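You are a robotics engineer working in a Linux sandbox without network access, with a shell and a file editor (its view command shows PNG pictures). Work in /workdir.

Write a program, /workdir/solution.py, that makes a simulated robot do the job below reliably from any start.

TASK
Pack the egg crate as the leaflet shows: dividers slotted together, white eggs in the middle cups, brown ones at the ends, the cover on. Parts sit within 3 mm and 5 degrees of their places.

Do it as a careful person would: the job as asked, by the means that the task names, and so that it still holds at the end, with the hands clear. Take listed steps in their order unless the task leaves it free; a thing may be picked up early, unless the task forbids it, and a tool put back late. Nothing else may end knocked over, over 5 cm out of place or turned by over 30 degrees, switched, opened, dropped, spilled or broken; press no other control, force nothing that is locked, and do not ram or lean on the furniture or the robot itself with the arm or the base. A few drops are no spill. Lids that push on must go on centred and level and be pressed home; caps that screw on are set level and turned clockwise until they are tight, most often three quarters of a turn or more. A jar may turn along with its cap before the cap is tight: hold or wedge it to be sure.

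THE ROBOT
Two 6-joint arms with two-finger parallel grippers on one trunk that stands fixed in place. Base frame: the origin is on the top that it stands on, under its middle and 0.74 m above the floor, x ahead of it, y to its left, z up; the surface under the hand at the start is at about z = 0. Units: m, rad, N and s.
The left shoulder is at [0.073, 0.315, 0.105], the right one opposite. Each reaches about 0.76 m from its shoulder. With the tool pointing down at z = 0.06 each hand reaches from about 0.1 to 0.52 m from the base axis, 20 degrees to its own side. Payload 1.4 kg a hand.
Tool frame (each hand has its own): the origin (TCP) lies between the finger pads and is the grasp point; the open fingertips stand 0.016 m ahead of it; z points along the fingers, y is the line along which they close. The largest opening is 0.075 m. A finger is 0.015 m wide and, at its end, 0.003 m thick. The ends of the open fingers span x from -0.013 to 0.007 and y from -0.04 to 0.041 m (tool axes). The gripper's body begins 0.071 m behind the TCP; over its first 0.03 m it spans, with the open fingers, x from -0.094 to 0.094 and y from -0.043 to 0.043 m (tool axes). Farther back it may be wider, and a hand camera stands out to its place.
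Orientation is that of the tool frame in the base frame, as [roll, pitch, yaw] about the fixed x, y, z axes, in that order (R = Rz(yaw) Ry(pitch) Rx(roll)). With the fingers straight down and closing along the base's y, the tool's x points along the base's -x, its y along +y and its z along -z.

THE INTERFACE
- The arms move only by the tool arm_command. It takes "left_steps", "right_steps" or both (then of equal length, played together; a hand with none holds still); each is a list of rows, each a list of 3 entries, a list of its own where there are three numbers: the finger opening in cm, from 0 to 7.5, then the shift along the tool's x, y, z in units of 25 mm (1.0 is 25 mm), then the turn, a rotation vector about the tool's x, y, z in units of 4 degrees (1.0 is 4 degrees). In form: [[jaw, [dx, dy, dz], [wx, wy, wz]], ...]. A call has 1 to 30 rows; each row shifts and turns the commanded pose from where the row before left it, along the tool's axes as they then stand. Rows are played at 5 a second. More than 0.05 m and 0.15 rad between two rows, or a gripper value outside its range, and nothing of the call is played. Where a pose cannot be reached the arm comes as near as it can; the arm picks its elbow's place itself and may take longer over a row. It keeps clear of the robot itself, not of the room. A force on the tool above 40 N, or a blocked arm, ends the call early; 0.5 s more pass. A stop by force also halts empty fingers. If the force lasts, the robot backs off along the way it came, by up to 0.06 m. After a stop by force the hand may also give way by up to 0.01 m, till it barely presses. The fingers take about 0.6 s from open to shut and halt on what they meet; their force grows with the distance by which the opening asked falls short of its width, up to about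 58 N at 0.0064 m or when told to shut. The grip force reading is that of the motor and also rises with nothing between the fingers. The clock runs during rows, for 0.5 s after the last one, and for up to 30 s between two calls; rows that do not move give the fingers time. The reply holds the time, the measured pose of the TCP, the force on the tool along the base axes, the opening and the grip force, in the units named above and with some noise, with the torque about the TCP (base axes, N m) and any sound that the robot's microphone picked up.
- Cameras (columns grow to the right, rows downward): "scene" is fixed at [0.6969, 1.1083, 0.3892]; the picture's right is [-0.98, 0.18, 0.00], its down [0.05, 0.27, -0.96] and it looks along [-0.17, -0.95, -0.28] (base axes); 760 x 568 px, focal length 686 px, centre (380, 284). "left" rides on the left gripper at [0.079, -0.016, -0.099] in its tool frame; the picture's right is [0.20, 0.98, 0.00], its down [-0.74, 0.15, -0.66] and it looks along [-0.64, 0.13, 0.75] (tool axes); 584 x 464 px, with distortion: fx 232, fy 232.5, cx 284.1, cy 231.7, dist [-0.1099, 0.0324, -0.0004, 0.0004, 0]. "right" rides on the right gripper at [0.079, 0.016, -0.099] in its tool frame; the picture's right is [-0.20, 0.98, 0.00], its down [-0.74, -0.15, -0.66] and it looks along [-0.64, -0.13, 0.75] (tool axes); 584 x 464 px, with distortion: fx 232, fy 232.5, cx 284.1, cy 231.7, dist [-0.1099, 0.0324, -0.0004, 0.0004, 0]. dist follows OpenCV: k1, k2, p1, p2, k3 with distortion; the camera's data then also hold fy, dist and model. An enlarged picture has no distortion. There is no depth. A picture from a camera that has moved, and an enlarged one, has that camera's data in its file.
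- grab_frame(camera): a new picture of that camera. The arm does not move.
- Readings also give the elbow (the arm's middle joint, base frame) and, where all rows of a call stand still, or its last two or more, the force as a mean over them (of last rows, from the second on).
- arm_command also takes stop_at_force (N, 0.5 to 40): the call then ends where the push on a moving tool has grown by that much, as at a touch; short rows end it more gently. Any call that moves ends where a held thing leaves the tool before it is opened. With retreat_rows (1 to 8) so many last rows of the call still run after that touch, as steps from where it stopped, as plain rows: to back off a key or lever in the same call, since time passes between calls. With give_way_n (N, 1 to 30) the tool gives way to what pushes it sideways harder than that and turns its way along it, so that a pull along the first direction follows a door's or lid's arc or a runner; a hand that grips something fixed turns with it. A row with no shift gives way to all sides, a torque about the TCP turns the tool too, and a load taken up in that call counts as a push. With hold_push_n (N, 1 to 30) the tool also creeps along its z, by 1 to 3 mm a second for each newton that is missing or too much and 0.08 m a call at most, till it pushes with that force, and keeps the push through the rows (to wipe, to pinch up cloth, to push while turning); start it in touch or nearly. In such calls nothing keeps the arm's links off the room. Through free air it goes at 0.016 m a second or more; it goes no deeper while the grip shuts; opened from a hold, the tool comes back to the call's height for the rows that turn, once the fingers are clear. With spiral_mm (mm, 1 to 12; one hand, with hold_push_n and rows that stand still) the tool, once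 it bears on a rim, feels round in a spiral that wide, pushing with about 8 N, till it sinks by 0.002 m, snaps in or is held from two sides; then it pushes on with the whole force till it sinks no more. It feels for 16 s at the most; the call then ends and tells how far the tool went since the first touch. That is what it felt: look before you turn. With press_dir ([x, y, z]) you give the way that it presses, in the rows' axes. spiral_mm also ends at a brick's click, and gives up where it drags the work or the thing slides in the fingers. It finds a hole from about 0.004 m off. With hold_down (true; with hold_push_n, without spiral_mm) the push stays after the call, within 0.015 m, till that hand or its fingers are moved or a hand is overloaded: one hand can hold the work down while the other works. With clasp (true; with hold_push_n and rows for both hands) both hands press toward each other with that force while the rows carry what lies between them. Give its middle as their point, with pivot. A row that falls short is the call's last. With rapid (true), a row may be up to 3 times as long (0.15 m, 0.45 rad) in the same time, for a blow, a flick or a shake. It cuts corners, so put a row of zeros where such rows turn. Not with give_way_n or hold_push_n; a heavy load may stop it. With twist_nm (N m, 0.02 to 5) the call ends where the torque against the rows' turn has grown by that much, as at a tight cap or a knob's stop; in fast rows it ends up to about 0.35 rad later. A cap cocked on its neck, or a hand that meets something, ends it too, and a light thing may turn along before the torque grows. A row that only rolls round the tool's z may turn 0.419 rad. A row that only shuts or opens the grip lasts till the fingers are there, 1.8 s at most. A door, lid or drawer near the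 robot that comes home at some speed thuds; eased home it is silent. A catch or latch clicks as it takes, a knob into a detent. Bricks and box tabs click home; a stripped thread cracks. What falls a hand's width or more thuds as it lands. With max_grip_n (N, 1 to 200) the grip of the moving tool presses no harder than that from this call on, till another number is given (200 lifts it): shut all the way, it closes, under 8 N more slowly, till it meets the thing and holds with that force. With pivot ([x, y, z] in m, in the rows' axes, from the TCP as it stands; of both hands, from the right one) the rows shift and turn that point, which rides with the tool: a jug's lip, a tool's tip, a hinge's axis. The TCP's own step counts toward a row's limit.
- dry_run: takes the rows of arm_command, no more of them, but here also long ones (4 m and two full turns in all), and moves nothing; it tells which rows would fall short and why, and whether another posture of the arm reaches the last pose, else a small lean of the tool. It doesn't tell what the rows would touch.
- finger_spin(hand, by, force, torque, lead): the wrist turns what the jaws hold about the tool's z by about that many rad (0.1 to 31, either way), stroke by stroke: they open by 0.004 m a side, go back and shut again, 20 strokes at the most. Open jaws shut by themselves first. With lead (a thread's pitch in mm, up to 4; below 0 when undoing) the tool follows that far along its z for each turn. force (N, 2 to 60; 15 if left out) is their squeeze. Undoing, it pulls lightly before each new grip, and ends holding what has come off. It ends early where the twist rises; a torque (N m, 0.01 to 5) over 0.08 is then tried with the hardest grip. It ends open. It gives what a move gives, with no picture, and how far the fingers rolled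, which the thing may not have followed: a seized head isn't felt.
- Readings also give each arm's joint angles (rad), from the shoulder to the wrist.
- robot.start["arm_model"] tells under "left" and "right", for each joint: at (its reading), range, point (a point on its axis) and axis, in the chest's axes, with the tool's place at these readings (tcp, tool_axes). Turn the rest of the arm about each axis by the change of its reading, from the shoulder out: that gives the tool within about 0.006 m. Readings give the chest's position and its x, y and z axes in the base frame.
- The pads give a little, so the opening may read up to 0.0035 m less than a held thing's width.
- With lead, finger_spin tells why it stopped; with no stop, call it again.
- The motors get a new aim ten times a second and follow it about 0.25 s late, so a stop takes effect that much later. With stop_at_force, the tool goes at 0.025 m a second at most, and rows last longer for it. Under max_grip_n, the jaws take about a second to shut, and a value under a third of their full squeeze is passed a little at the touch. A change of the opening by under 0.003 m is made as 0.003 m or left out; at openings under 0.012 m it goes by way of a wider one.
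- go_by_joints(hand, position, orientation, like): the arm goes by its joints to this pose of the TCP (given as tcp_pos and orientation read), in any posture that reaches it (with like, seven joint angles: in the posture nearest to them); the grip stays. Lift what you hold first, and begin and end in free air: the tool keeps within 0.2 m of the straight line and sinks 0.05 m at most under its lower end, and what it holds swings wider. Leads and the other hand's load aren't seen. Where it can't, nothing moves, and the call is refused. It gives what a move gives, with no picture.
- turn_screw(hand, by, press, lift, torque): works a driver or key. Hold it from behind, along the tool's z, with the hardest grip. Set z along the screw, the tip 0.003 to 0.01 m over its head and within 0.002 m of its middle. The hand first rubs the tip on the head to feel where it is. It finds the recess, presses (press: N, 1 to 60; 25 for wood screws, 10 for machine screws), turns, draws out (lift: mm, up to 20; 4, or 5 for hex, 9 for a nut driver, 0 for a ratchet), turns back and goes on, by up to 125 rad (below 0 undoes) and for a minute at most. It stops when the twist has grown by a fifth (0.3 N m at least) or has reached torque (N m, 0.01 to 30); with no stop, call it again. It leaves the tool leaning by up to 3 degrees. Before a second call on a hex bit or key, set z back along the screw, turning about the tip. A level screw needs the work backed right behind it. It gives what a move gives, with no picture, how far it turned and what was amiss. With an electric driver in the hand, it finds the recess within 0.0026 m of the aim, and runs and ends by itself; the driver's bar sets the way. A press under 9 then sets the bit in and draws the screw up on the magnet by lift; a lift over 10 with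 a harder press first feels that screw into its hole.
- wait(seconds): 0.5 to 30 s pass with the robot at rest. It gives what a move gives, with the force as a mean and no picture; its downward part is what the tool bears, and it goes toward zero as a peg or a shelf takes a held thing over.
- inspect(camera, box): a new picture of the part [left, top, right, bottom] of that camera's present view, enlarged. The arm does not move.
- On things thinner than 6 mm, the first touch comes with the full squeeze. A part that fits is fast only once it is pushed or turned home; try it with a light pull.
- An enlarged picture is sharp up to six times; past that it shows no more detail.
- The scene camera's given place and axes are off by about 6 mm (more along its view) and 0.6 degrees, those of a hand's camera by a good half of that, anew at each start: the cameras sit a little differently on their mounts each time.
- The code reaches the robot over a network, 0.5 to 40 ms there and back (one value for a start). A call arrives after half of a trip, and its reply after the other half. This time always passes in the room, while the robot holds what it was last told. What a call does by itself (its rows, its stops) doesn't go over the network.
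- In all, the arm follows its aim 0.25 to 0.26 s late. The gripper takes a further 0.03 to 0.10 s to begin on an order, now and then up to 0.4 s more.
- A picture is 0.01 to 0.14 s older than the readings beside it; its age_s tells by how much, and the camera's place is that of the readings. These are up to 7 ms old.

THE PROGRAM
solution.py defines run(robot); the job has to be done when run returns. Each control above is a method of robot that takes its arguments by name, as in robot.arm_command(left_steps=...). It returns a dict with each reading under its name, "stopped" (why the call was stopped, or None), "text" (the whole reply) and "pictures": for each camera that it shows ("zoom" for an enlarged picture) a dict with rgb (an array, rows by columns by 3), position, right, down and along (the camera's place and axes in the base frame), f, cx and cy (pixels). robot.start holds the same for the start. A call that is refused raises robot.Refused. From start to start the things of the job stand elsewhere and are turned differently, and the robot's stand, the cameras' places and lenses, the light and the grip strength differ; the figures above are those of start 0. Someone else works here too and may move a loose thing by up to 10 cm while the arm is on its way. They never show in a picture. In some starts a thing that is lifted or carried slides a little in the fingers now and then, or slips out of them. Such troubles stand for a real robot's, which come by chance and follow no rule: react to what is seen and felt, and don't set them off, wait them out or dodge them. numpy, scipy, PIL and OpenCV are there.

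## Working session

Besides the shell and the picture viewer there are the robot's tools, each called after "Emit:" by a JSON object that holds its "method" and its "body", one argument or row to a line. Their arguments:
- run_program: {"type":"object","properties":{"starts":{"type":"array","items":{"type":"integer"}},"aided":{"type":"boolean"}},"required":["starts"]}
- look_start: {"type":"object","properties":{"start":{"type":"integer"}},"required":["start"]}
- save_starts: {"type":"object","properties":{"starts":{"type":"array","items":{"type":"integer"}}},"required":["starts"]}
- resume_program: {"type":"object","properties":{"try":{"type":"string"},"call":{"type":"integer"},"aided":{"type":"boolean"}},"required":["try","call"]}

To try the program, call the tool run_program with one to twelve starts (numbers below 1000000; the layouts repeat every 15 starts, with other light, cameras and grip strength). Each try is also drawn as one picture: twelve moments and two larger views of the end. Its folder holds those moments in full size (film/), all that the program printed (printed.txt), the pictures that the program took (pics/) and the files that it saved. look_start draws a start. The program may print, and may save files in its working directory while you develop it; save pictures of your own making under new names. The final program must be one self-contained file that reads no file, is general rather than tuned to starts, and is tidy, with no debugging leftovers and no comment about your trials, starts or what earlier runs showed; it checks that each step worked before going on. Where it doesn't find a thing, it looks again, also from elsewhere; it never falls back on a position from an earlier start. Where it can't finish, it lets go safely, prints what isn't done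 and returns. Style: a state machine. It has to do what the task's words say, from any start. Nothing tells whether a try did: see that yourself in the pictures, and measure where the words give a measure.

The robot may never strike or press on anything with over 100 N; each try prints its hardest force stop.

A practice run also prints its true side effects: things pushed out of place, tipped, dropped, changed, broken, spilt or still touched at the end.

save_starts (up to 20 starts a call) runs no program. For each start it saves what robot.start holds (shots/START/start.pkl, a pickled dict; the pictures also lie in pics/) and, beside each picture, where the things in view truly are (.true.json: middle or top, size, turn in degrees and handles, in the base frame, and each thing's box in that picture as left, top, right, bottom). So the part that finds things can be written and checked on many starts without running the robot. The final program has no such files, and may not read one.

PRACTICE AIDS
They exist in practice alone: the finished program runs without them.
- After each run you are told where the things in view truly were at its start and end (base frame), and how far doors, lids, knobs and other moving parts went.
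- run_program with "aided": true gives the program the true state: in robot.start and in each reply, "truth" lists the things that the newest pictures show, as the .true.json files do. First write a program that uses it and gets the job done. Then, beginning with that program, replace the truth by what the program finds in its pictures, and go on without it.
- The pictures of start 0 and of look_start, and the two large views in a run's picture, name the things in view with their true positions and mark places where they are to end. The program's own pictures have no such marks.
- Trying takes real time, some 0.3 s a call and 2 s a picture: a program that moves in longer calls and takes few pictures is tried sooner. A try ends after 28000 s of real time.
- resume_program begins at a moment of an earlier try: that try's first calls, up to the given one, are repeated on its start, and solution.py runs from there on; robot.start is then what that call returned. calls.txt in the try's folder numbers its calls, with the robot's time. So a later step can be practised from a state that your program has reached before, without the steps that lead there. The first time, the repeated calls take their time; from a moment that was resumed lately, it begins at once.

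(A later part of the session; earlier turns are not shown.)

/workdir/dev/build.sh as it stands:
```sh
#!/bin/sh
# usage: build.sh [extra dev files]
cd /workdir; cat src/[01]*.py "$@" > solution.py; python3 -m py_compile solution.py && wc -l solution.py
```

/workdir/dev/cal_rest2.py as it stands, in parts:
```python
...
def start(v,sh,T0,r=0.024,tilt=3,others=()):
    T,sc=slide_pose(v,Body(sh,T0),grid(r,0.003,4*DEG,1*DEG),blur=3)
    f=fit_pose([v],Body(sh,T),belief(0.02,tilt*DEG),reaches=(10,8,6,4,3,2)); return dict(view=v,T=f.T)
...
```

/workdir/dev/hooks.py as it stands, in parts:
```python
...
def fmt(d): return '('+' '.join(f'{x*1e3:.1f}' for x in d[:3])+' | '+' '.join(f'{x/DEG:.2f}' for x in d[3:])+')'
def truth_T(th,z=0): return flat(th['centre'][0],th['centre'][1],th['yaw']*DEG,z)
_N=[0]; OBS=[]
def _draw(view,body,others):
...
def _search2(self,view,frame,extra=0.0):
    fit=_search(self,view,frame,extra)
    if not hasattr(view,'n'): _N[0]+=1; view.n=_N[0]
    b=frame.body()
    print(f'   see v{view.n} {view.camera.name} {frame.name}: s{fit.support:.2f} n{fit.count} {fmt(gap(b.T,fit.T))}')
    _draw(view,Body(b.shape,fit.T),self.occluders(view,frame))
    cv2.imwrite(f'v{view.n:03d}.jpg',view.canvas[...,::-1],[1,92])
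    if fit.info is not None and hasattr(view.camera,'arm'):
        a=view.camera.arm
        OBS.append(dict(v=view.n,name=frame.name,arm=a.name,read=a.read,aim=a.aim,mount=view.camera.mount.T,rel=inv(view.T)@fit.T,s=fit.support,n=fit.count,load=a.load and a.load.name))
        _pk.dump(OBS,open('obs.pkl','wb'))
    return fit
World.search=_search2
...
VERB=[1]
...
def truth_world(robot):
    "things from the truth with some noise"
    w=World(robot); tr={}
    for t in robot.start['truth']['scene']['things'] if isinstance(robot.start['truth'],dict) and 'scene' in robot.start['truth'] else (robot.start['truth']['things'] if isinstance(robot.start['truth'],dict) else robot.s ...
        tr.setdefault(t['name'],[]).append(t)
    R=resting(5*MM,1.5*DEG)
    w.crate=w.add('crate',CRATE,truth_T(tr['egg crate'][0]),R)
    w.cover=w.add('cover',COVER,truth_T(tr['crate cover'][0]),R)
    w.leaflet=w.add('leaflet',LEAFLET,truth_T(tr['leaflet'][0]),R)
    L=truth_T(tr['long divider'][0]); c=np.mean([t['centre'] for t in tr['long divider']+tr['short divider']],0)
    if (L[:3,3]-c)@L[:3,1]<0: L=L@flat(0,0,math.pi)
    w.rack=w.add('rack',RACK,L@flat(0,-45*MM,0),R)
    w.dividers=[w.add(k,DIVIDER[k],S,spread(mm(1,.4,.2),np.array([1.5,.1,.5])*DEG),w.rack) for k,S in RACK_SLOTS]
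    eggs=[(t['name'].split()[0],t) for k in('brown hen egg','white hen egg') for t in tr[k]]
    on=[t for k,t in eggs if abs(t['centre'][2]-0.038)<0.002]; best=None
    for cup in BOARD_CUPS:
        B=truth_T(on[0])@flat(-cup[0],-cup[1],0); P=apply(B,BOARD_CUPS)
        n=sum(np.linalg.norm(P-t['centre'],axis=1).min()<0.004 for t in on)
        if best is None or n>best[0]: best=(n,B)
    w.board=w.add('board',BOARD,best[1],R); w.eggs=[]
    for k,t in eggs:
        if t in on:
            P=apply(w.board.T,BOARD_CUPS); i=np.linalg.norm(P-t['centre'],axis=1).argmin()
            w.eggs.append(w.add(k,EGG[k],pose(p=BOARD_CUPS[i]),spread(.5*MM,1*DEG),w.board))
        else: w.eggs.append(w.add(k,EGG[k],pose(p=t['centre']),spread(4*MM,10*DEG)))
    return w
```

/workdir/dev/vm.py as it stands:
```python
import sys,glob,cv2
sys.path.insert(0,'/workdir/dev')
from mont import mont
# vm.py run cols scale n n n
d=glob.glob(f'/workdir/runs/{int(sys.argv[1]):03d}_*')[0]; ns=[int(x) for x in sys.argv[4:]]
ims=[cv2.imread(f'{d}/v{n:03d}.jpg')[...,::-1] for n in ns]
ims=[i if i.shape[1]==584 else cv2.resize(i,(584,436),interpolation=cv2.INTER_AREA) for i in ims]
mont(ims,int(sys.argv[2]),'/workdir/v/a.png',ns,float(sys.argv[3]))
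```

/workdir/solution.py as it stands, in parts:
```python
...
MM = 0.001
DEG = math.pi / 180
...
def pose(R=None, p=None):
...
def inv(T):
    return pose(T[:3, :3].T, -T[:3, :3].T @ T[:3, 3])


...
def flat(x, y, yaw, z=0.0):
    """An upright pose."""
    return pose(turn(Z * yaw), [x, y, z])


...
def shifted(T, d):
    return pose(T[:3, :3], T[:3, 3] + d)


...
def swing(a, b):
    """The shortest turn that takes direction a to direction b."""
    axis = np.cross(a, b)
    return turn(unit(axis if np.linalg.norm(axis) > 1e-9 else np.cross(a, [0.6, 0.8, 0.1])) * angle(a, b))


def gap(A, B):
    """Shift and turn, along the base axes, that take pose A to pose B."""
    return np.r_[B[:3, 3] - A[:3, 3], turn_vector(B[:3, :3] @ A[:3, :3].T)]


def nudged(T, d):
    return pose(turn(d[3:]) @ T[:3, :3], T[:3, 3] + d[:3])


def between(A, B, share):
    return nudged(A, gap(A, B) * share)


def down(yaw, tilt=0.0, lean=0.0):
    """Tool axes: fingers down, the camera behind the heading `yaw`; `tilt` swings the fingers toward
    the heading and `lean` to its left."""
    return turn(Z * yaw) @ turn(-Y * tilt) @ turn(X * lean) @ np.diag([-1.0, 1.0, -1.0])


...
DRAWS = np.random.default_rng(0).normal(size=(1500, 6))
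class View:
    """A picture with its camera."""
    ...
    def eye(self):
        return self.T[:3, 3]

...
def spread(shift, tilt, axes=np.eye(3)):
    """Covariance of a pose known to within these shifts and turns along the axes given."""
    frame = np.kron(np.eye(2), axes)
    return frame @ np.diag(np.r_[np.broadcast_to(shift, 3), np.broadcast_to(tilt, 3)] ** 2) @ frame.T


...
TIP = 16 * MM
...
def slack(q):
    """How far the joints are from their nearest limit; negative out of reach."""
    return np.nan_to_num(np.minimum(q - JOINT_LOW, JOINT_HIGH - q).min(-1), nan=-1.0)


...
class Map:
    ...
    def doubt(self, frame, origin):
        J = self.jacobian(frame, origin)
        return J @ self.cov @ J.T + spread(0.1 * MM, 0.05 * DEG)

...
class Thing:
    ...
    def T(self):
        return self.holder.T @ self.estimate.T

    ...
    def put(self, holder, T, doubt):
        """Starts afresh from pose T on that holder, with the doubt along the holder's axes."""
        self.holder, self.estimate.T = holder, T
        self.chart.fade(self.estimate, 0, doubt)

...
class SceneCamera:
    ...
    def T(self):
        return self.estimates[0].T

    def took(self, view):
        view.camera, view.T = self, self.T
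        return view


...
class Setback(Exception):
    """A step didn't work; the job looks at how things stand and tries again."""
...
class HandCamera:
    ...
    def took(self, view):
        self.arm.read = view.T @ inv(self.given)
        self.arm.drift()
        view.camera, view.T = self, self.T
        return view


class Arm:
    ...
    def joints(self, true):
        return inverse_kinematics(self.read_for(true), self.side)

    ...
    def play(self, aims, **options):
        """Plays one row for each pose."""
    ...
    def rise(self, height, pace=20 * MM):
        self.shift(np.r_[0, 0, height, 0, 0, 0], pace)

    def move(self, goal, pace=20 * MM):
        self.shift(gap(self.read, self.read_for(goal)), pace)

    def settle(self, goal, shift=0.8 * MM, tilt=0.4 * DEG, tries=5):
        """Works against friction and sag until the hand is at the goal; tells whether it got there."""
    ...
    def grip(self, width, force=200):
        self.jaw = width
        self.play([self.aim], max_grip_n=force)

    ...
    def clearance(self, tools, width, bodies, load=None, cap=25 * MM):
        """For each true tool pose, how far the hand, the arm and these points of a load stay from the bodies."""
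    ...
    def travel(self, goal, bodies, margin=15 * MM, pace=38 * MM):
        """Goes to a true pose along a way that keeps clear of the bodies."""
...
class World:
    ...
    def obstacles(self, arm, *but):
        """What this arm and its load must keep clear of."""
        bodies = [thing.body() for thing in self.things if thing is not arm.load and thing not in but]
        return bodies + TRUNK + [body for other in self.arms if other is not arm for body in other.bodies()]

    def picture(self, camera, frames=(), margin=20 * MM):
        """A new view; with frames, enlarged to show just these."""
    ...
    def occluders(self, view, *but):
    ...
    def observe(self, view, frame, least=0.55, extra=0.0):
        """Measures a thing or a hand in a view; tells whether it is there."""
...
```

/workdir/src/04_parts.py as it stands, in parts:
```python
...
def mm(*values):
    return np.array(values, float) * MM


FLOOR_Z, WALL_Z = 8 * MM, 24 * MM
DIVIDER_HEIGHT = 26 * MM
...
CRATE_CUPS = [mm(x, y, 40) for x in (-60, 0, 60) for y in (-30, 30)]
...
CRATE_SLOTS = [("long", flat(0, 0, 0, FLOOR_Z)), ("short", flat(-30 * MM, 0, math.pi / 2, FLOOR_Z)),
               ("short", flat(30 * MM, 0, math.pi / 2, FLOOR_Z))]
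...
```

View /workdir/v/a.png

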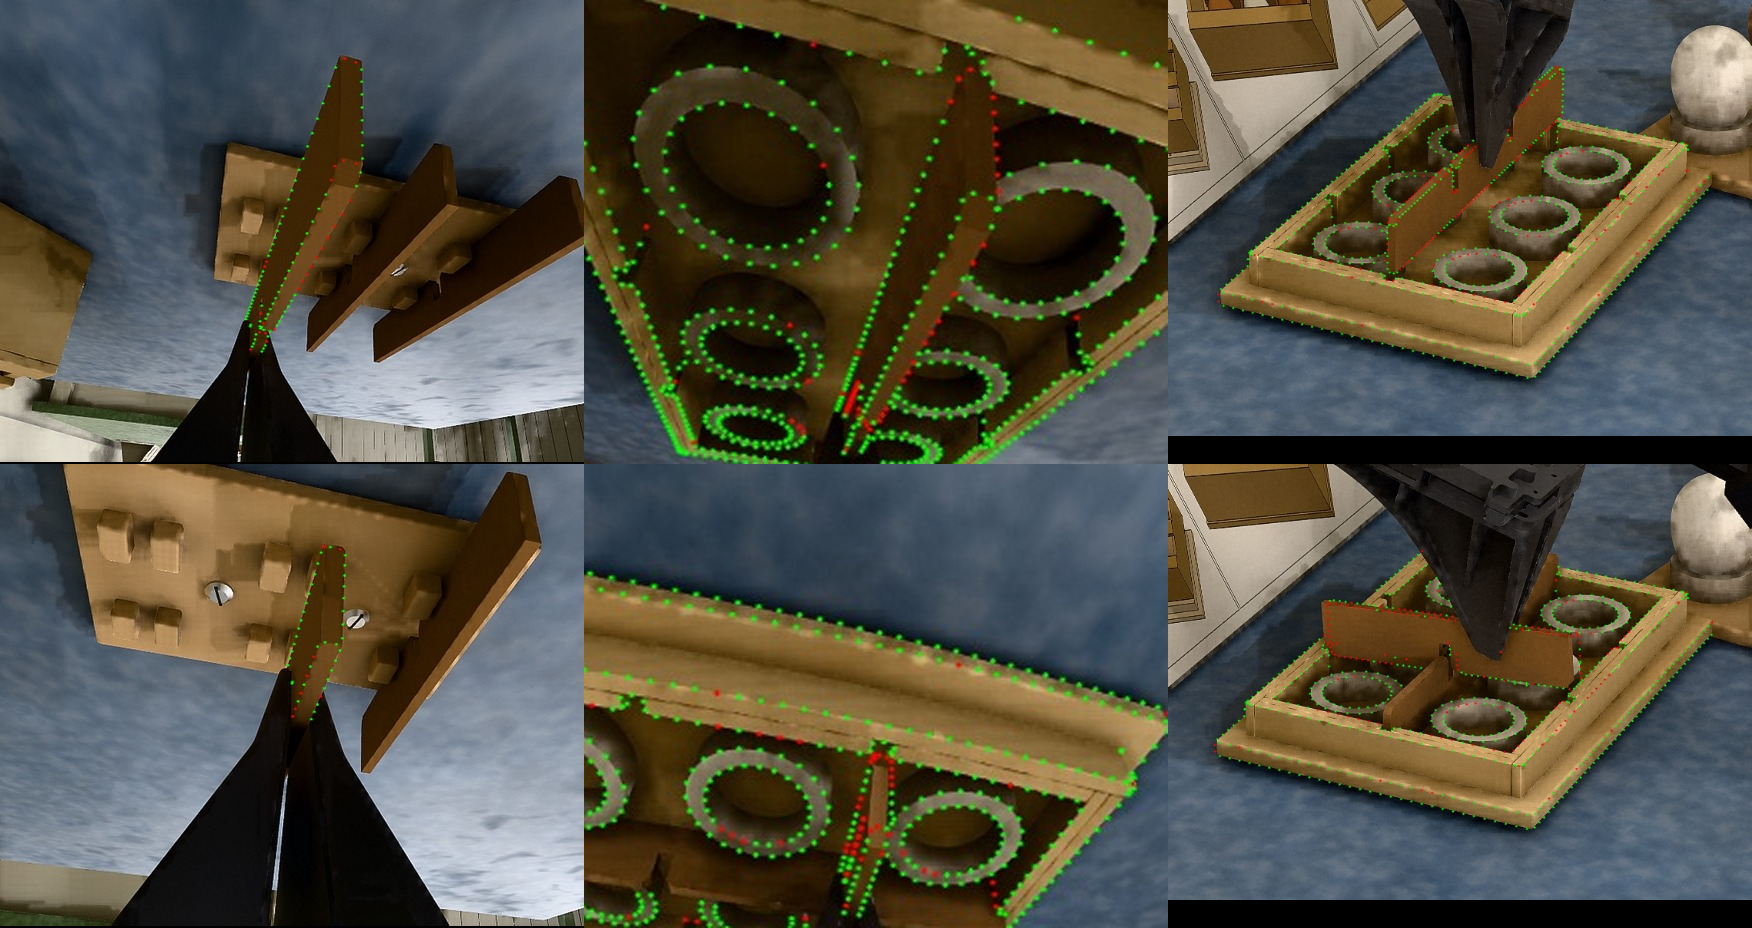

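```bash
cd /workdir
python3 - <<'E'
s=open('/workdir/src/04_parts.py').read()
s=s.replace("FLOOR_Z, WALL_Z = 8 * MM, 24 * MM","CRATE_FEET, FLOOR_Z, WALL_Z = mm(3, 8, 24)")
open('/workdir/src/04_parts.py','w').write(s)
s=open('/workdir/dev/hooks.py').read()
s=s.replace("truth_T(tr['egg crate'][0])","truth_T(tr['egg crate'][0],CRATE_FEET)")
s=s.replace('''    if fit.info is not None and''','''    CASES.append(dict(n=view.n,cam=view.camera.name,pic=view.picture,VT=view.T.copy(),name=frame.name,body=b,fit=fit.T,s=fit.support,doubt=self.chart.doubt(frame,view.camera)+extra,others=self.occluders(view,frame),held=getattr(frame,'holder',None) in self.arms,truth=getattr(view,'truth',None)))
    if fit.info is not None and''').replace("        _pk.dump(OBS,open('obs.pkl','wb'))\n","")
s=s.replace("_N=[0]; OBS=[]","""_N=[0]; OBS=[]; CASES=[]; LAST={}
import sys as _sys, types as _ty
_m=_ty.ModuleType('sol'); _sys.modules['sol']=_m
for _c in (Shape,EggShape,Group,Body): _c.__module__='sol'; setattr(_m,_c.__name__,_c)
_vinit=View.__init__
def _vinit2(self,picture): _vinit(self,picture); self.picture=picture; self.truth=LAST.get('truth')
View.__init__=_vinit2
class Spy:
    def __init__(s,r): s.r=r; s.start=r.start; s.Refused=r.Refused; s.n=0
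    def __getattr__(s,k):
        def f(**a):
            out=getattr(s.r,k)(**a); s.n+=1; LAST['n']=s.n
            if out.get('pictures'): LAST['truth']=out.get('truth')
            for key in out:
                if any(x in key for x in('sound','heard','reach','short','microphone')): print('   !!',key,out[key])
            return out
        return f
def true_things(name=''):
    t=LAST.get('truth') or []
    t=t['things'] if isinstance(t,dict) else t
    return [x for x in t if name in x['name']]
def dev_run(body):
    def run(robot):
        try: body(Spy(robot))
        finally: _pk.dump(OBS,open('obs.pkl','wb')); _pk.dump(CASES,open('cases.pkl','wb'))
    return run""")
open('/workdir/dev/hooks.py','w').write(s)
E
cat >> dev/lib.py <<'E'
import types as _ty
_m=_ty.ModuleType('sol'); sys.modules['sol']=_m
for _c in (Shape,EggShape,Group,Body): setattr(_m,_c.__name__,_c)
def load_cases(run,start=None):
    C=[]
    for f in sorted(glob.glob(f'/workdir/runs/{run:03d}_start{"*" if start is None else start}/cases.pkl')):
        views={}
        for c in pickle.load(open(f,'rb')): c['run']=f.split('/')[-2]; C.append(c)
    return C
def case_view(c):
    v=View(c['pic']); v.T=c['VT']; return v
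E
cat > dev/exp7.py <<'E'

def divider_grips(kind):
    grips,costs=[],[]
    for flip in (0,math.pi):
        for tilt in np.arange(-10,46,5)*DEG:
            for x in mm(0,-8,8,-15,15,-22,22):
                R=down(flip,tilt); tip=np.array([x,0,DIVIDER_HEIGHT-17*MM+5*MM*abs(math.sin(tilt))])
                grips.append(pose(R,tip-R@[0,0,TIP])); costs.append(abs(tilt)+abs(x)*8)
    return np.array(grips),np.array(costs)
def choose(w,arm,thing,grips,costs,targets,wide,lift=45*MM):
    obst=w.obstacles(arm,thing); opts=[]
    pick=thing.T@grips
    up=pose(p=Z*lift)
    s0=np.minimum(slack(arm.joints(pick)),slack(arm.joints(up@pick)))
    for t in targets:
        s=np.minimum(s0,np.minimum(slack(arm.joints(t@grips)),slack(arm.joints(up@t@grips))))
        opts+=[(costs[i]+2*max(0,0.4-s[i]),i,t) for i in np.flatnonzero(s>0.08)]
    for c,i,t in sorted(opts,key=lambda o:o[0]):
        cl=arm.clearance(np.array([pick[i],t@grips[i]]),wide,obst)
        if cl.min()>1.5*MM: print('grip',i,c,cl*1e3); return grips[i],t
    raise Setback('no grip')

def peck(arm,place,depth,tries,lift=7*MM):
    load=arm.load; reach,blocked,sank=6*MM,0,1
    for k in range(tries):
        miss=gap(load.T,place); height=-miss[2]
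        print('   peck',k,fmt(gap(np.eye(4),inv(place)@load.T)),arm.force[2],'reach',reach)
        if height<depth: return True
        stuck=sank<1.5*MM
        if stuck:
            blocked+=1; reach+=1.2*MM*(arm.force[2]<1.5 and reach<10*MM)-1*MM*(arm.force[2]>4)
        if blocked>3: miss[:2]+=DRAWS[k,:2]*0.7*MM
        miss*=0.6; miss[2]=0
        turned=nudged(load.T,miss)@inv(load.estimate.T)
        aim=nudged(arm.aim,gap(arm.T,turned)); aim[2,3]=arm.read[2,3]-reach
        arm.play([shifted(aim,Z*h*(reach+3*MM)) for h in((1,1,.6,.3,0,0) if stuck else(.2,0,0))])
        sank=height+gap(load.T,place)[2]
    return False

ALPHAS=np.arange(-70,131,10)*DEG
def egg_holds():
    return np.array([[pose(R,Z*3.5*MM-R@mm(-3.5,0,8)) for R in (down(h*15*DEG,a) for h in range(24))] for a in ALPHAS])
def hold_costs(w,arm,egg,T,width):
    H=(T@HOLDS).reshape(-1,4,4); s=np.minimum(slack(arm.joints(H)),slack(arm.joints(pose(p=Z*45*MM)@H)))
    cost=np.full(len(H),np.inf); ok=np.flatnonzero(s>0.06)
    if len(ok):
        cl=arm.clearance(H[ok],width,w.obstacles(arm,egg),cap=8*MM)
        cost[ok]=np.where(cl>0.5*MM,(8*MM-cl)*100+2*np.maximum(0,0.4-s[ok])+0.15*np.abs(arm.joints(H[ok])[:,5]),np.inf)
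    return cost.reshape(len(ALPHAS),-1)
HOLDS=egg_holds()
def tilt_of(T): return T[:2,2]/DEG
def body(robot):
    w=truth_world(robot); arm=w.arms[0]; VERB[0]=0
    v=w.scene.took(View(robot.start['pictures']['scene']))
    for t in (w.crate,w.cover,w.rack,w.board): w.observe(v,t)
    v=arm.camera.took(View(robot.start['pictures']['left'])); w.observe(v,arm)
    for n,d in enumerate(w.dividers):
        slot=CRATE_SLOTS[n][1]
        G,t=choose(w,arm,d,*divider_grips(d.name),[w.crate.T@slot@flat(0,0,a,5*MM) for a in(0,math.pi)],14*MM)
        slot=inv(w.crate.T)@t@flat(0,0,0,-5*MM)
        arm.jaw=22*MM
        arm.travel(shifted(d.T@G,Z*35*MM),w.obstacles(arm))
        v=w.picture(arm.camera); w.observe(v,w.rack); w.observe(v,arm); w.observe(v,d)
        arm.move(d.T@G); arm.settle(d.T@G,1.5*MM,0.6*DEG,3)
        v=w.picture(arm.camera); w.observe(v,w.rack); w.observe(v,d)
        arm.grip(0)
        H=inv(arm.T)@d.T; H[:3,:3]=swing(H[:3,1],Y*np.sign(H[1,1]))@H[:3,:3]; H[1,3]=0; d.put(arm,H,spread(mm(1,.3,1),np.array([.6,.7,.3])*DEG)); arm.load=d
        arm.rise(40*MM)
        v=w.picture(arm.camera,[d]); w.observe(v,d,0.4)
        goal=lambda h: shifted(w.crate.T@slot,Z*h)@inv(d.estimate.T)
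        top=16*MM if n==0 else 26*MM
        arm.travel(goal(top+20*MM),w.obstacles(arm))
        v=w.picture(arm.camera); w.observe(v,w.crate)
        for rnd in range(4):
            arm.move(goal(top+5*MM)); arm.settle(goal(top+5*MM),1.5*MM,0.4*DEG,2)
            v=w.picture(arm.camera); w.observe(v,w.crate); w.observe(v,d,0.4)
            if peck(arm,w.crate.T@slot,6*MM,16): break
            arm.rise(15*MM)
        arm.grip(14*MM); arm.load=None; d.put(w.crate,slot,spread(mm(.6,.4,.3),np.array([1.5,.2,.3])*DEG)); arm.rise(45*MM)
        v=w.picture(arm.camera); w.observe(v,w.crate); w.observe(v,d)
    free={'white':[2,3],'brown':[0,1,4,5]}
    for n,e in enumerate(sorted(w.eggs,key=lambda e:e.name!='white')):
        cup=pose(p=CRATE_CUPS[free[e.name].pop(0)])
        a=hold_costs(w,arm,e,e.T,58*MM); b=hold_costs(w,arm,e,w.crate.T@cup,52*MM)
        i=(a.min(1)+b.min(1)+np.abs(ALPHAS)).argmin(); G=HOLDS[i,a[i].argmin()]; P=HOLDS[i,b[i].argmin()]
        print('EGG',n,e.name,ALPHAS[i]/DEG,a[i].min(),b[i].min())
        arm.jaw=58*MM
        arm.travel(shifted(e.T@G,Z*45*MM),w.obstacles(arm))
        v=w.picture(arm.camera); w.observe(v,w.board); w.observe(v,e)
        arm.move(e.T@G); arm.settle(e.T@G,1.2*MM,0.8*DEG,3)
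        v=w.picture(arm.camera); w.observe(v,w.board); w.observe(v,e)
        arm.settle(e.T@G,1.2*MM,0.8*DEG,2); print('at grip',fmt(gap(np.eye(4),inv(arm.T)@e.T@G)))
        arm.grip(0,(8,12,16)[n%3]); print('w',arm.width,arm.squeeze)
        H=inv(arm.T)@e.T; e.put(arm,H,spread(1.5*MM,3*DEG)); arm.load=e
        arm.rise(45*MM); print('w',arm.width,arm.squeeze)
        v=w.picture(arm.camera,[e]); w.observe(v,e); print('held',tilt_of(e.T),[t['tilt'] for t in true_things('egg') if t['centre'][2]>0.06])
        v=w.picture(w.scene,[e]); w.observe(v,e); print('held',tilt_of(e.T))
        slot=cup@P@inv(G)
        goal=lambda h: shifted(w.crate.T@slot,Z*h)@inv(e.estimate.T)
        arm.travel(goal(45*MM),w.obstacles(arm))
        v=w.picture(arm.camera); w.observe(v,w.crate)
        arm.move(goal(8*MM)); arm.settle(goal(8*MM),1.2*MM,0.6*DEG,2)
        v=w.picture(arm.camera); w.observe(v,w.crate); w.observe(v,e)
        for k in range(3):
            miss=gap(e.T,w.crate.T@slot); print('   put',fmt(-miss),arm.force[2]); miss[2]=0
            aim=nudged(arm.aim,miss*0.6); aim[2,3]=arm.read[2,3]-6.5*MM; arm.play([between(arm.aim,aim,.5),aim,aim])
        print('   put',fmt(-gap(e.T,w.crate.T@slot)),arm.force[2])
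        arm.rise(3*MM)
        arm.grip(52*MM); arm.load=None; e.put(w.crate,cup,spread(1*MM,4*DEG)); arm.rise(45*MM)
        v=w.picture(arm.camera); w.observe(v,w.crate); w.observe(v,e)
        print('placed',tilt_of(e.T),[(t['tilt'],t['centre']) for t in true_things('hen') if np.linalg.norm(e.at-t['centre'])<0.025])
        v=w.picture(w.scene,[e]); w.observe(v,e); print('placed',tilt_of(e.T))
run=dev_run(body)
E
dev/build.sh dev/hooks.py dev/exp7.py
```

```text
1289 solution.py
```

Emit:
{"method": "run_program", "body": {
  "starts": [0,1],
  "aided": true
}}

```text
start 0: the program ran to its end; ended at 266 s after 225 calls; force stops 0; side effects: none; picture: runs/011_start0/film.png
truly, at the start (base frame, m): egg crate middle [0.414, 0.224, 0.014], turned 123.0 degrees; long divider middle [0.619, 0.4, 0.019], turned -135.0 degrees; short divider middle [0.555, 0.463, 0.019], turned -135.0 degrees; short divider middle [0.587, 0.431, 0.019], turned -135.0 degrees; brown hen egg middle [0.247, -0.021, 0.038], turned -135.0 degrees; white hen egg middle [0.302, 0.035, 0.038], turned -135.0 degrees; brown hen egg middle [0.192, -0.076, 0.038], turned -135.0 degrees; brown hen egg middle [0.247, 0.09, 0.038], turned -135.0 degrees; white hen egg middle [0.136, -0.021, 0.038], turned -135.0 degrees; brown hen egg middle [0.192, 0.035, 0.038], turned -135.0 degrees; crate cover middle [0.762, 0.174, 0.047], turned -95.0 degrees; leaflet middle [0.516, -0.177, 0.133], turned -133.0 degrees
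truly, at the end (base frame, m): egg crate middle [0.414, 0.224, 0.014], turned 123.0 degrees; long divider middle [0.414, 0.224, 0.024], turned 123.0 degrees; short divider middle [0.398, 0.249, 0.024], turned -147.0 degrees; short divider middle [0.431, 0.199, 0.024], turned -147.0 degrees; brown hen egg middle [0.472, 0.19, 0.041], turned -88.0 degrees; white hen egg middle [0.439, 0.241, 0.041], turned -101.0 degrees; brown hen egg middle [0.422, 0.157, 0.041], turned -73.0 degrees; brown hen egg middle [0.407, 0.291, 0.041], turned -100.0 degrees; white hen egg middle [0.389, 0.208, 0.041], turned -72.0 degrees; brown hen egg middle [0.357, 0.258, 0.041], turned -93.0 degrees; crate cover middle [0.762, 0.174, 0.047], turned -95.0 degrees; leaflet middle [0.516, -0.177, 0.133], turned -133.0 degrees
 | -3.58 0.78 5.42)
placed [2.74 2.71]
EGG 4 brown 10.0 0.013027871171449415 0.5355224123379394
   see v53 left board: s0.87 n340 (-1.0 0.8 3.1 | -0.37 0.05 0.22)
   see v53 left brown: s0.81 n52 (-0.4 0.4 -1.7 | -0.56 -0.53 -0.00)
   see v54 left board: s0.84 n250 (1.3 -0.0 0.4 | 0.09 0.14 0.39)
   see v54 left brown: s0.80 n44 (0.3 0.0 -1.0 | 0.07 -0.03 -0.06)
at grip (-0.6 0.3 0.0 | -0.02 0.25 -0.30)
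w 0.0418 11.5
w 0.0418 11.7
   see v55 left brown: s0.85 n51 (1.9 -1.0 -1.4 | 0.92 1.06 -4.52)
held [ 0.16 -0.48] [1]
   see v56 scene brown: s0.51 n23 (-0.8 0.7 1.1 | 0.80 0.47 -1.73)
held [ 0.16 -0.48]
   see v57 left crate: s0.94 n368 (0.4 3.3 -3.1 | 0.77 0.27 -0.12)
   see v58 left crate: s0.90 n313 (-1.0 -1.1 -1.2 | 0.06 0.14 -0.14)
   see v58 left brown: s0.76 n45 (0.1 0.1 -0.4 | -0.33 -0.33 1.16)
   put (0.2 0.5 9.0 | -0.64 -0.03 0.58) -1.9
   put (0.8 0.3 5.4 | -0.36 -0.11 0.39) 0.3
   put (-0.5 -0.3 0.8 | -0.03 0.24 0.10) -1.6
   put (1.2 -0.2 -2.3 | -0.05 0.07 0.10) 2.1
   see v59 left crate: s0.93 n331 (0.6 -0.5 1.1 | 0.03 -0.03 -0.12)
   see v59 left brown: s0.66 n42 (0.7 -0.5 -0.8 | -2.73 -5.82 4.16)
placed [-2.3   1.32] [(1, [0.407, 0.291, 0.041])]
   see v60 scene brown: s0.89 n34 (-0.5 -1.2 -1.5 | -2.51 4.25 3.33)
placed [0.74 1.98]
EGG 5 brown 10.0 0.01308748824222755 0.42242143215320543
   see v61 left board: s0.88 n345 (-3.0 -1.0 3.1 | -0.80 0.57 -0.02)
   see v61 left brown: s0.67 n43 (-0.5 0.6 -1.3 | -0.12 -0.52 -0.00)
   see v62 left board: s0.88 n289 (0.5 -0.7 0.5 | -0.09 0.01 0.07)
   see v62 left brown: s0.78 n43 (-0.1 0.2 -0.7 | 0.17 -0.34 0.00)
at grip (-0.1 0.4 -0.7 | -0.16 0.04 -0.20)
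w 0.0416 13.2
w 0.0416 13.5
   see v63 left brown: s0.80 n47 (1.3 -1.1 -1.3 | 0.98 0.68 4.89)
held [ 0.28 -0.05] [0]
   see v64 scene brown: s0.91 n43 (-0.2 0.6 0.8 | 0.83 -0.84 1.30)
held [-0.12  0.26]
   see v65 left crate: s0.90 n361 (0.2 2.7 -2.3 | 0.67 0.35 0.02)
   see v66 left crate: s0.86 n324 (-0.4 -1.5 -0.5 | 0.10 -0.14 -0.22)
   see v66 left brown: s0.75 n42 (0.4 -0.0 -0.6 | -0.22 -0.49 -2.08)
   put (-0.1 2.1 6.8 | 0.05 0.40 0.02) -1.8
   put (2.0 1.5 2.8 | 0.00 -0.23 0.07) -0.7
   put (1.2 -0.0 -1.6 | -0.12 -0.26 0.05) -0.1
   put (0.4 0.2 -3.4 | -0.12 -0.26 0.05) 2.3
   see v67 left crate: s0.93 n349 (0.1 -0.0 0.2 | 0.03 0.02 -0.05)
   see v67 left brown: s0.77 n49 (0.5 0.1 -1.3 | 1.81 -4.20 5.02)
placed [-2.75  0.3 ] [(3, [0.357, 0.258, 0.041])]
   see v68 scene brown: s0.72 n21 (0.6 -0.3 -1.4 | 0.80 2.88 -1.67)
placed [-0.51 -0.47]

start 1: the program ran to its end; ended at 391 s after 309 calls; force stops 0; side effects: none; picture: runs/011_start1/film.png
truly, at the start (base frame, m): egg crate middle [0.403, 0.153, 0.014], turned -126.0 degrees; long divider middle [0.583, 0.435, 0.019], turned -135.0 degrees; short divider middle [0.52, 0.499, 0.019], turned -135.0 degrees; short divider middle [0.552, 0.467, 0.019], turned -135.0 degrees; brown hen egg middle [0.211, 0.015, 0.038], turned -135.0 degrees; white hen egg middle [0.267, 0.07, 0.038], turned -135.0 degrees; brown hen egg middle [0.156, -0.04, 0.038], turned -135.0 degrees; brown hen egg middle [0.211, 0.125, 0.038], turned -135.0 degrees; white hen egg middle [0.101, 0.015, 0.038], turned -135.0 degrees; brown hen egg middle [0.156, 0.07, 0.038], turned -135.0 degrees; crate cover middle [0.758, 0.305, 0.047], turned 93.0 degrees; leaflet middle [0.516, -0.074, 0.133], turned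 -126.0 degrees
truly, at the end (base frame, m): egg crate middle [0.402, 0.153, 0.014], turned -127.0 degrees; long divider middle [0.402, 0.153, 0.024], turned -127.0 degrees; short divider middle [0.384, 0.129, 0.024], turned 143.0 degrees; short divider middle [0.419, 0.177, 0.024], turned 143.0 degrees; brown hen egg middle [0.414, 0.219, 0.041], turned -66.0 degrees; white hen egg middle [0.378, 0.171, 0.041], turned -83.0 degrees; brown hen egg middle [0.462, 0.183, 0.041], turned -54.0 degrees; brown hen egg middle [0.342, 0.122, 0.041], turned -84.0 degrees; white hen egg middle [0.426, 0.135, 0.041], turned -39.0 degrees; brown hen egg middle [0.39, 0.087, 0.041], turned -65.0 degrees; crate cover middle [0.758, 0.305, 0.047], turned 93.0 degrees; leaflet middle [0.516, -0.074, 0.133], turned -126.0 degrees
-3.14 -1.44 -0.78)
placed [-3.94 -1.69]
EGG 4 brown 10.0 0.018257468100101492 0.4876522646094442
   see v57 left board: s0.81 n309 (-0.5 1.2 0.7 | 0.10 0.00 0.16)
   see v57 left brown: s0.81 n52 (-0.4 0.1 -2.0 | -0.49 -0.69 -0.01)
   see v58 left board: s0.82 n213 (0.8 0.5 0.2 | 0.14 0.04 0.48)
   see v58 left brown: s0.64 n34 (0.2 0.2 -1.1 | -0.49 0.04 -0.04)
at grip (-0.1 1.2 0.0 | 0.03 -0.05 -0.28)
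w 0.0418 9.9
w 0.0418 10.5
   see v59 left brown: s0.72 n43 (1.7 -0.9 -0.8 | 0.55 1.46 3.42)
held [0.98 0.4 ] [1]
   see v60 scene brown: s0.73 n33 (0.3 0.1 0.5 | 1.00 -0.76 0.41)
held [0.66 0.35]
   see v61 left crate: s0.88 n389 (-1.0 -1.3 -1.2 | -0.17 0.34 -0.24)
   see v62 left crate: s0.86 n345 (-0.8 -1.9 0.1 | 0.02 0.03 -0.35)
   see v62 left brown: s0.48 n28 (0.3 -0.1 -0.2 | 0.37 0.48 -0.03)
   put (0.4 1.8 7.6 | 0.09 0.07 0.60) 0.0
   put (0.3 1.0 2.5 | 0.02 -0.04 0.29) -0.8
   put (0.5 0.3 -1.8 | -0.11 -0.01 0.21) 1.5
   put (0.4 -0.0 -2.1 | -0.10 -0.06 0.21) 3.4
   see v63 left crate: s0.81 n337 (0.2 -0.6 0.6 | -0.07 0.06 -0.07)
   see v63 left brown: s0.66 n42 (0.8 -0.1 -1.0 | 2.40 -6.43 -0.76)
placed [-2.81 -0.84] [(1, [0.342, 0.122, 0.041])]
   see v64 scene brown: s0.67 n20 (-0.3 0.2 -1.4 | -2.05 1.02 2.49)
placed [-1.91  1.04]
EGG 5 brown 10.0 0.010830954905145468 0.7098143050422888
   see v65 left board: s0.82 n331 (-0.2 1.1 0.9 | -0.18 -0.02 -0.07)
   see v65 left brown: s0.73 n47 (-0.1 1.3 -1.0 | -0.33 0.18 -0.11)
   see v66 left board: s0.82 n284 (0.6 0.2 0.2 | 0.22 -0.03 0.39)
   see v66 left brown: s0.53 n28 (-0.1 0.0 -0.7 | 0.11 -0.18 -0.00)
at grip (0.1 0.2 0.4 | -0.11 -0.09 0.04)
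w 0.0415 12.9
w 0.0415 13.3
   see v67 left brown: s0.60 n35 (0.5 -1.8 -1.4 | 1.52 -0.51 -3.49)
held [-1.29 -0.57] [0]
   see v68 scene brown: s0.85 n41 (0.1 -2.0 -0.4 | -0.55 2.29 0.47)
held [ 0.11 -0.6 ]
   see v69 left crate: s0.86 n299 (-0.9 -0.6 -0.6 | -0.17 0.37 -0.01)
   see v70 left crate: s0.80 n252 (-0.1 -0.8 -0.1 | -0.12 -0.10 -0.09)
   see v70 left brown: s0.58 n32 (0.4 0.3 -0.7 | -1.32 0.38 0.20)
   put (0.4 1.2 5.2 | -0.11 0.11 0.29) -0.1
   put (0.4 0.2 -1.8 | -0.42 -0.30 0.19) 1.4
   put (0.3 -0.4 -2.8 | -0.82 -0.69 0.11) 3.3
   put (0.9 0.3 -3.2 | -0.53 -0.41 -0.07) 1.5
   see v71 left crate: s0.89 n284 (-0.2 -1.3 1.3 | -0.05 -0.01 -0.20)
   see v71 left brown: s0.67 n43 (0.7 0.1 -0.8 | 2.07 -8.16 0.68)
placed [-3.94 -0.53] [(0, [0.39, 0.087, 0.041])]
   see v72 scene brown: s0.92 n23 (-0.6 -0.5 -1.6 | -0.69 -0.44 -4.20)
placed [-5.24 -0.11]
```

```bash
cd /workdir; wc -l src/*.py dev/*.py
```

```text
    89 src/01_geom.py
   199 src/02_shape.py
   215 src/03_view.py
    79 src/04_parts.py
   104 src/05_robot.py
   114 src/06_map.py
   206 src/07_arm.py
    82 src/08_world.py
    45 dev/cal3.py
    15 dev/cal4.py
    23 dev/cal5.py
    42 dev/cal6.py
    28 dev/cal7.py
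    28 dev/cal_crate.py
    37 dev/cal_rest.py
    38 dev/cal_rest2.py
    33 dev/col.py
    26 dev/errmodel.py
    30 dev/exp1.py
    22 dev/exp2.py
    14 dev/exp3.py
    59 dev/exp4.py
    17 dev/exp5.py
    76 dev/exp6.py
   113 dev/exp7.py
    88 dev/hooks.py
    51 dev/kin0.py
    69 dev/lib.py
    15 dev/mont.py
    16 dev/plot.py
    10 dev/t1.py
     7 dev/t2.py
    15 dev/t3.py
    17 dev/t4.py
    23 dev/util.py
     8 dev/vm.py
  2053 total
```

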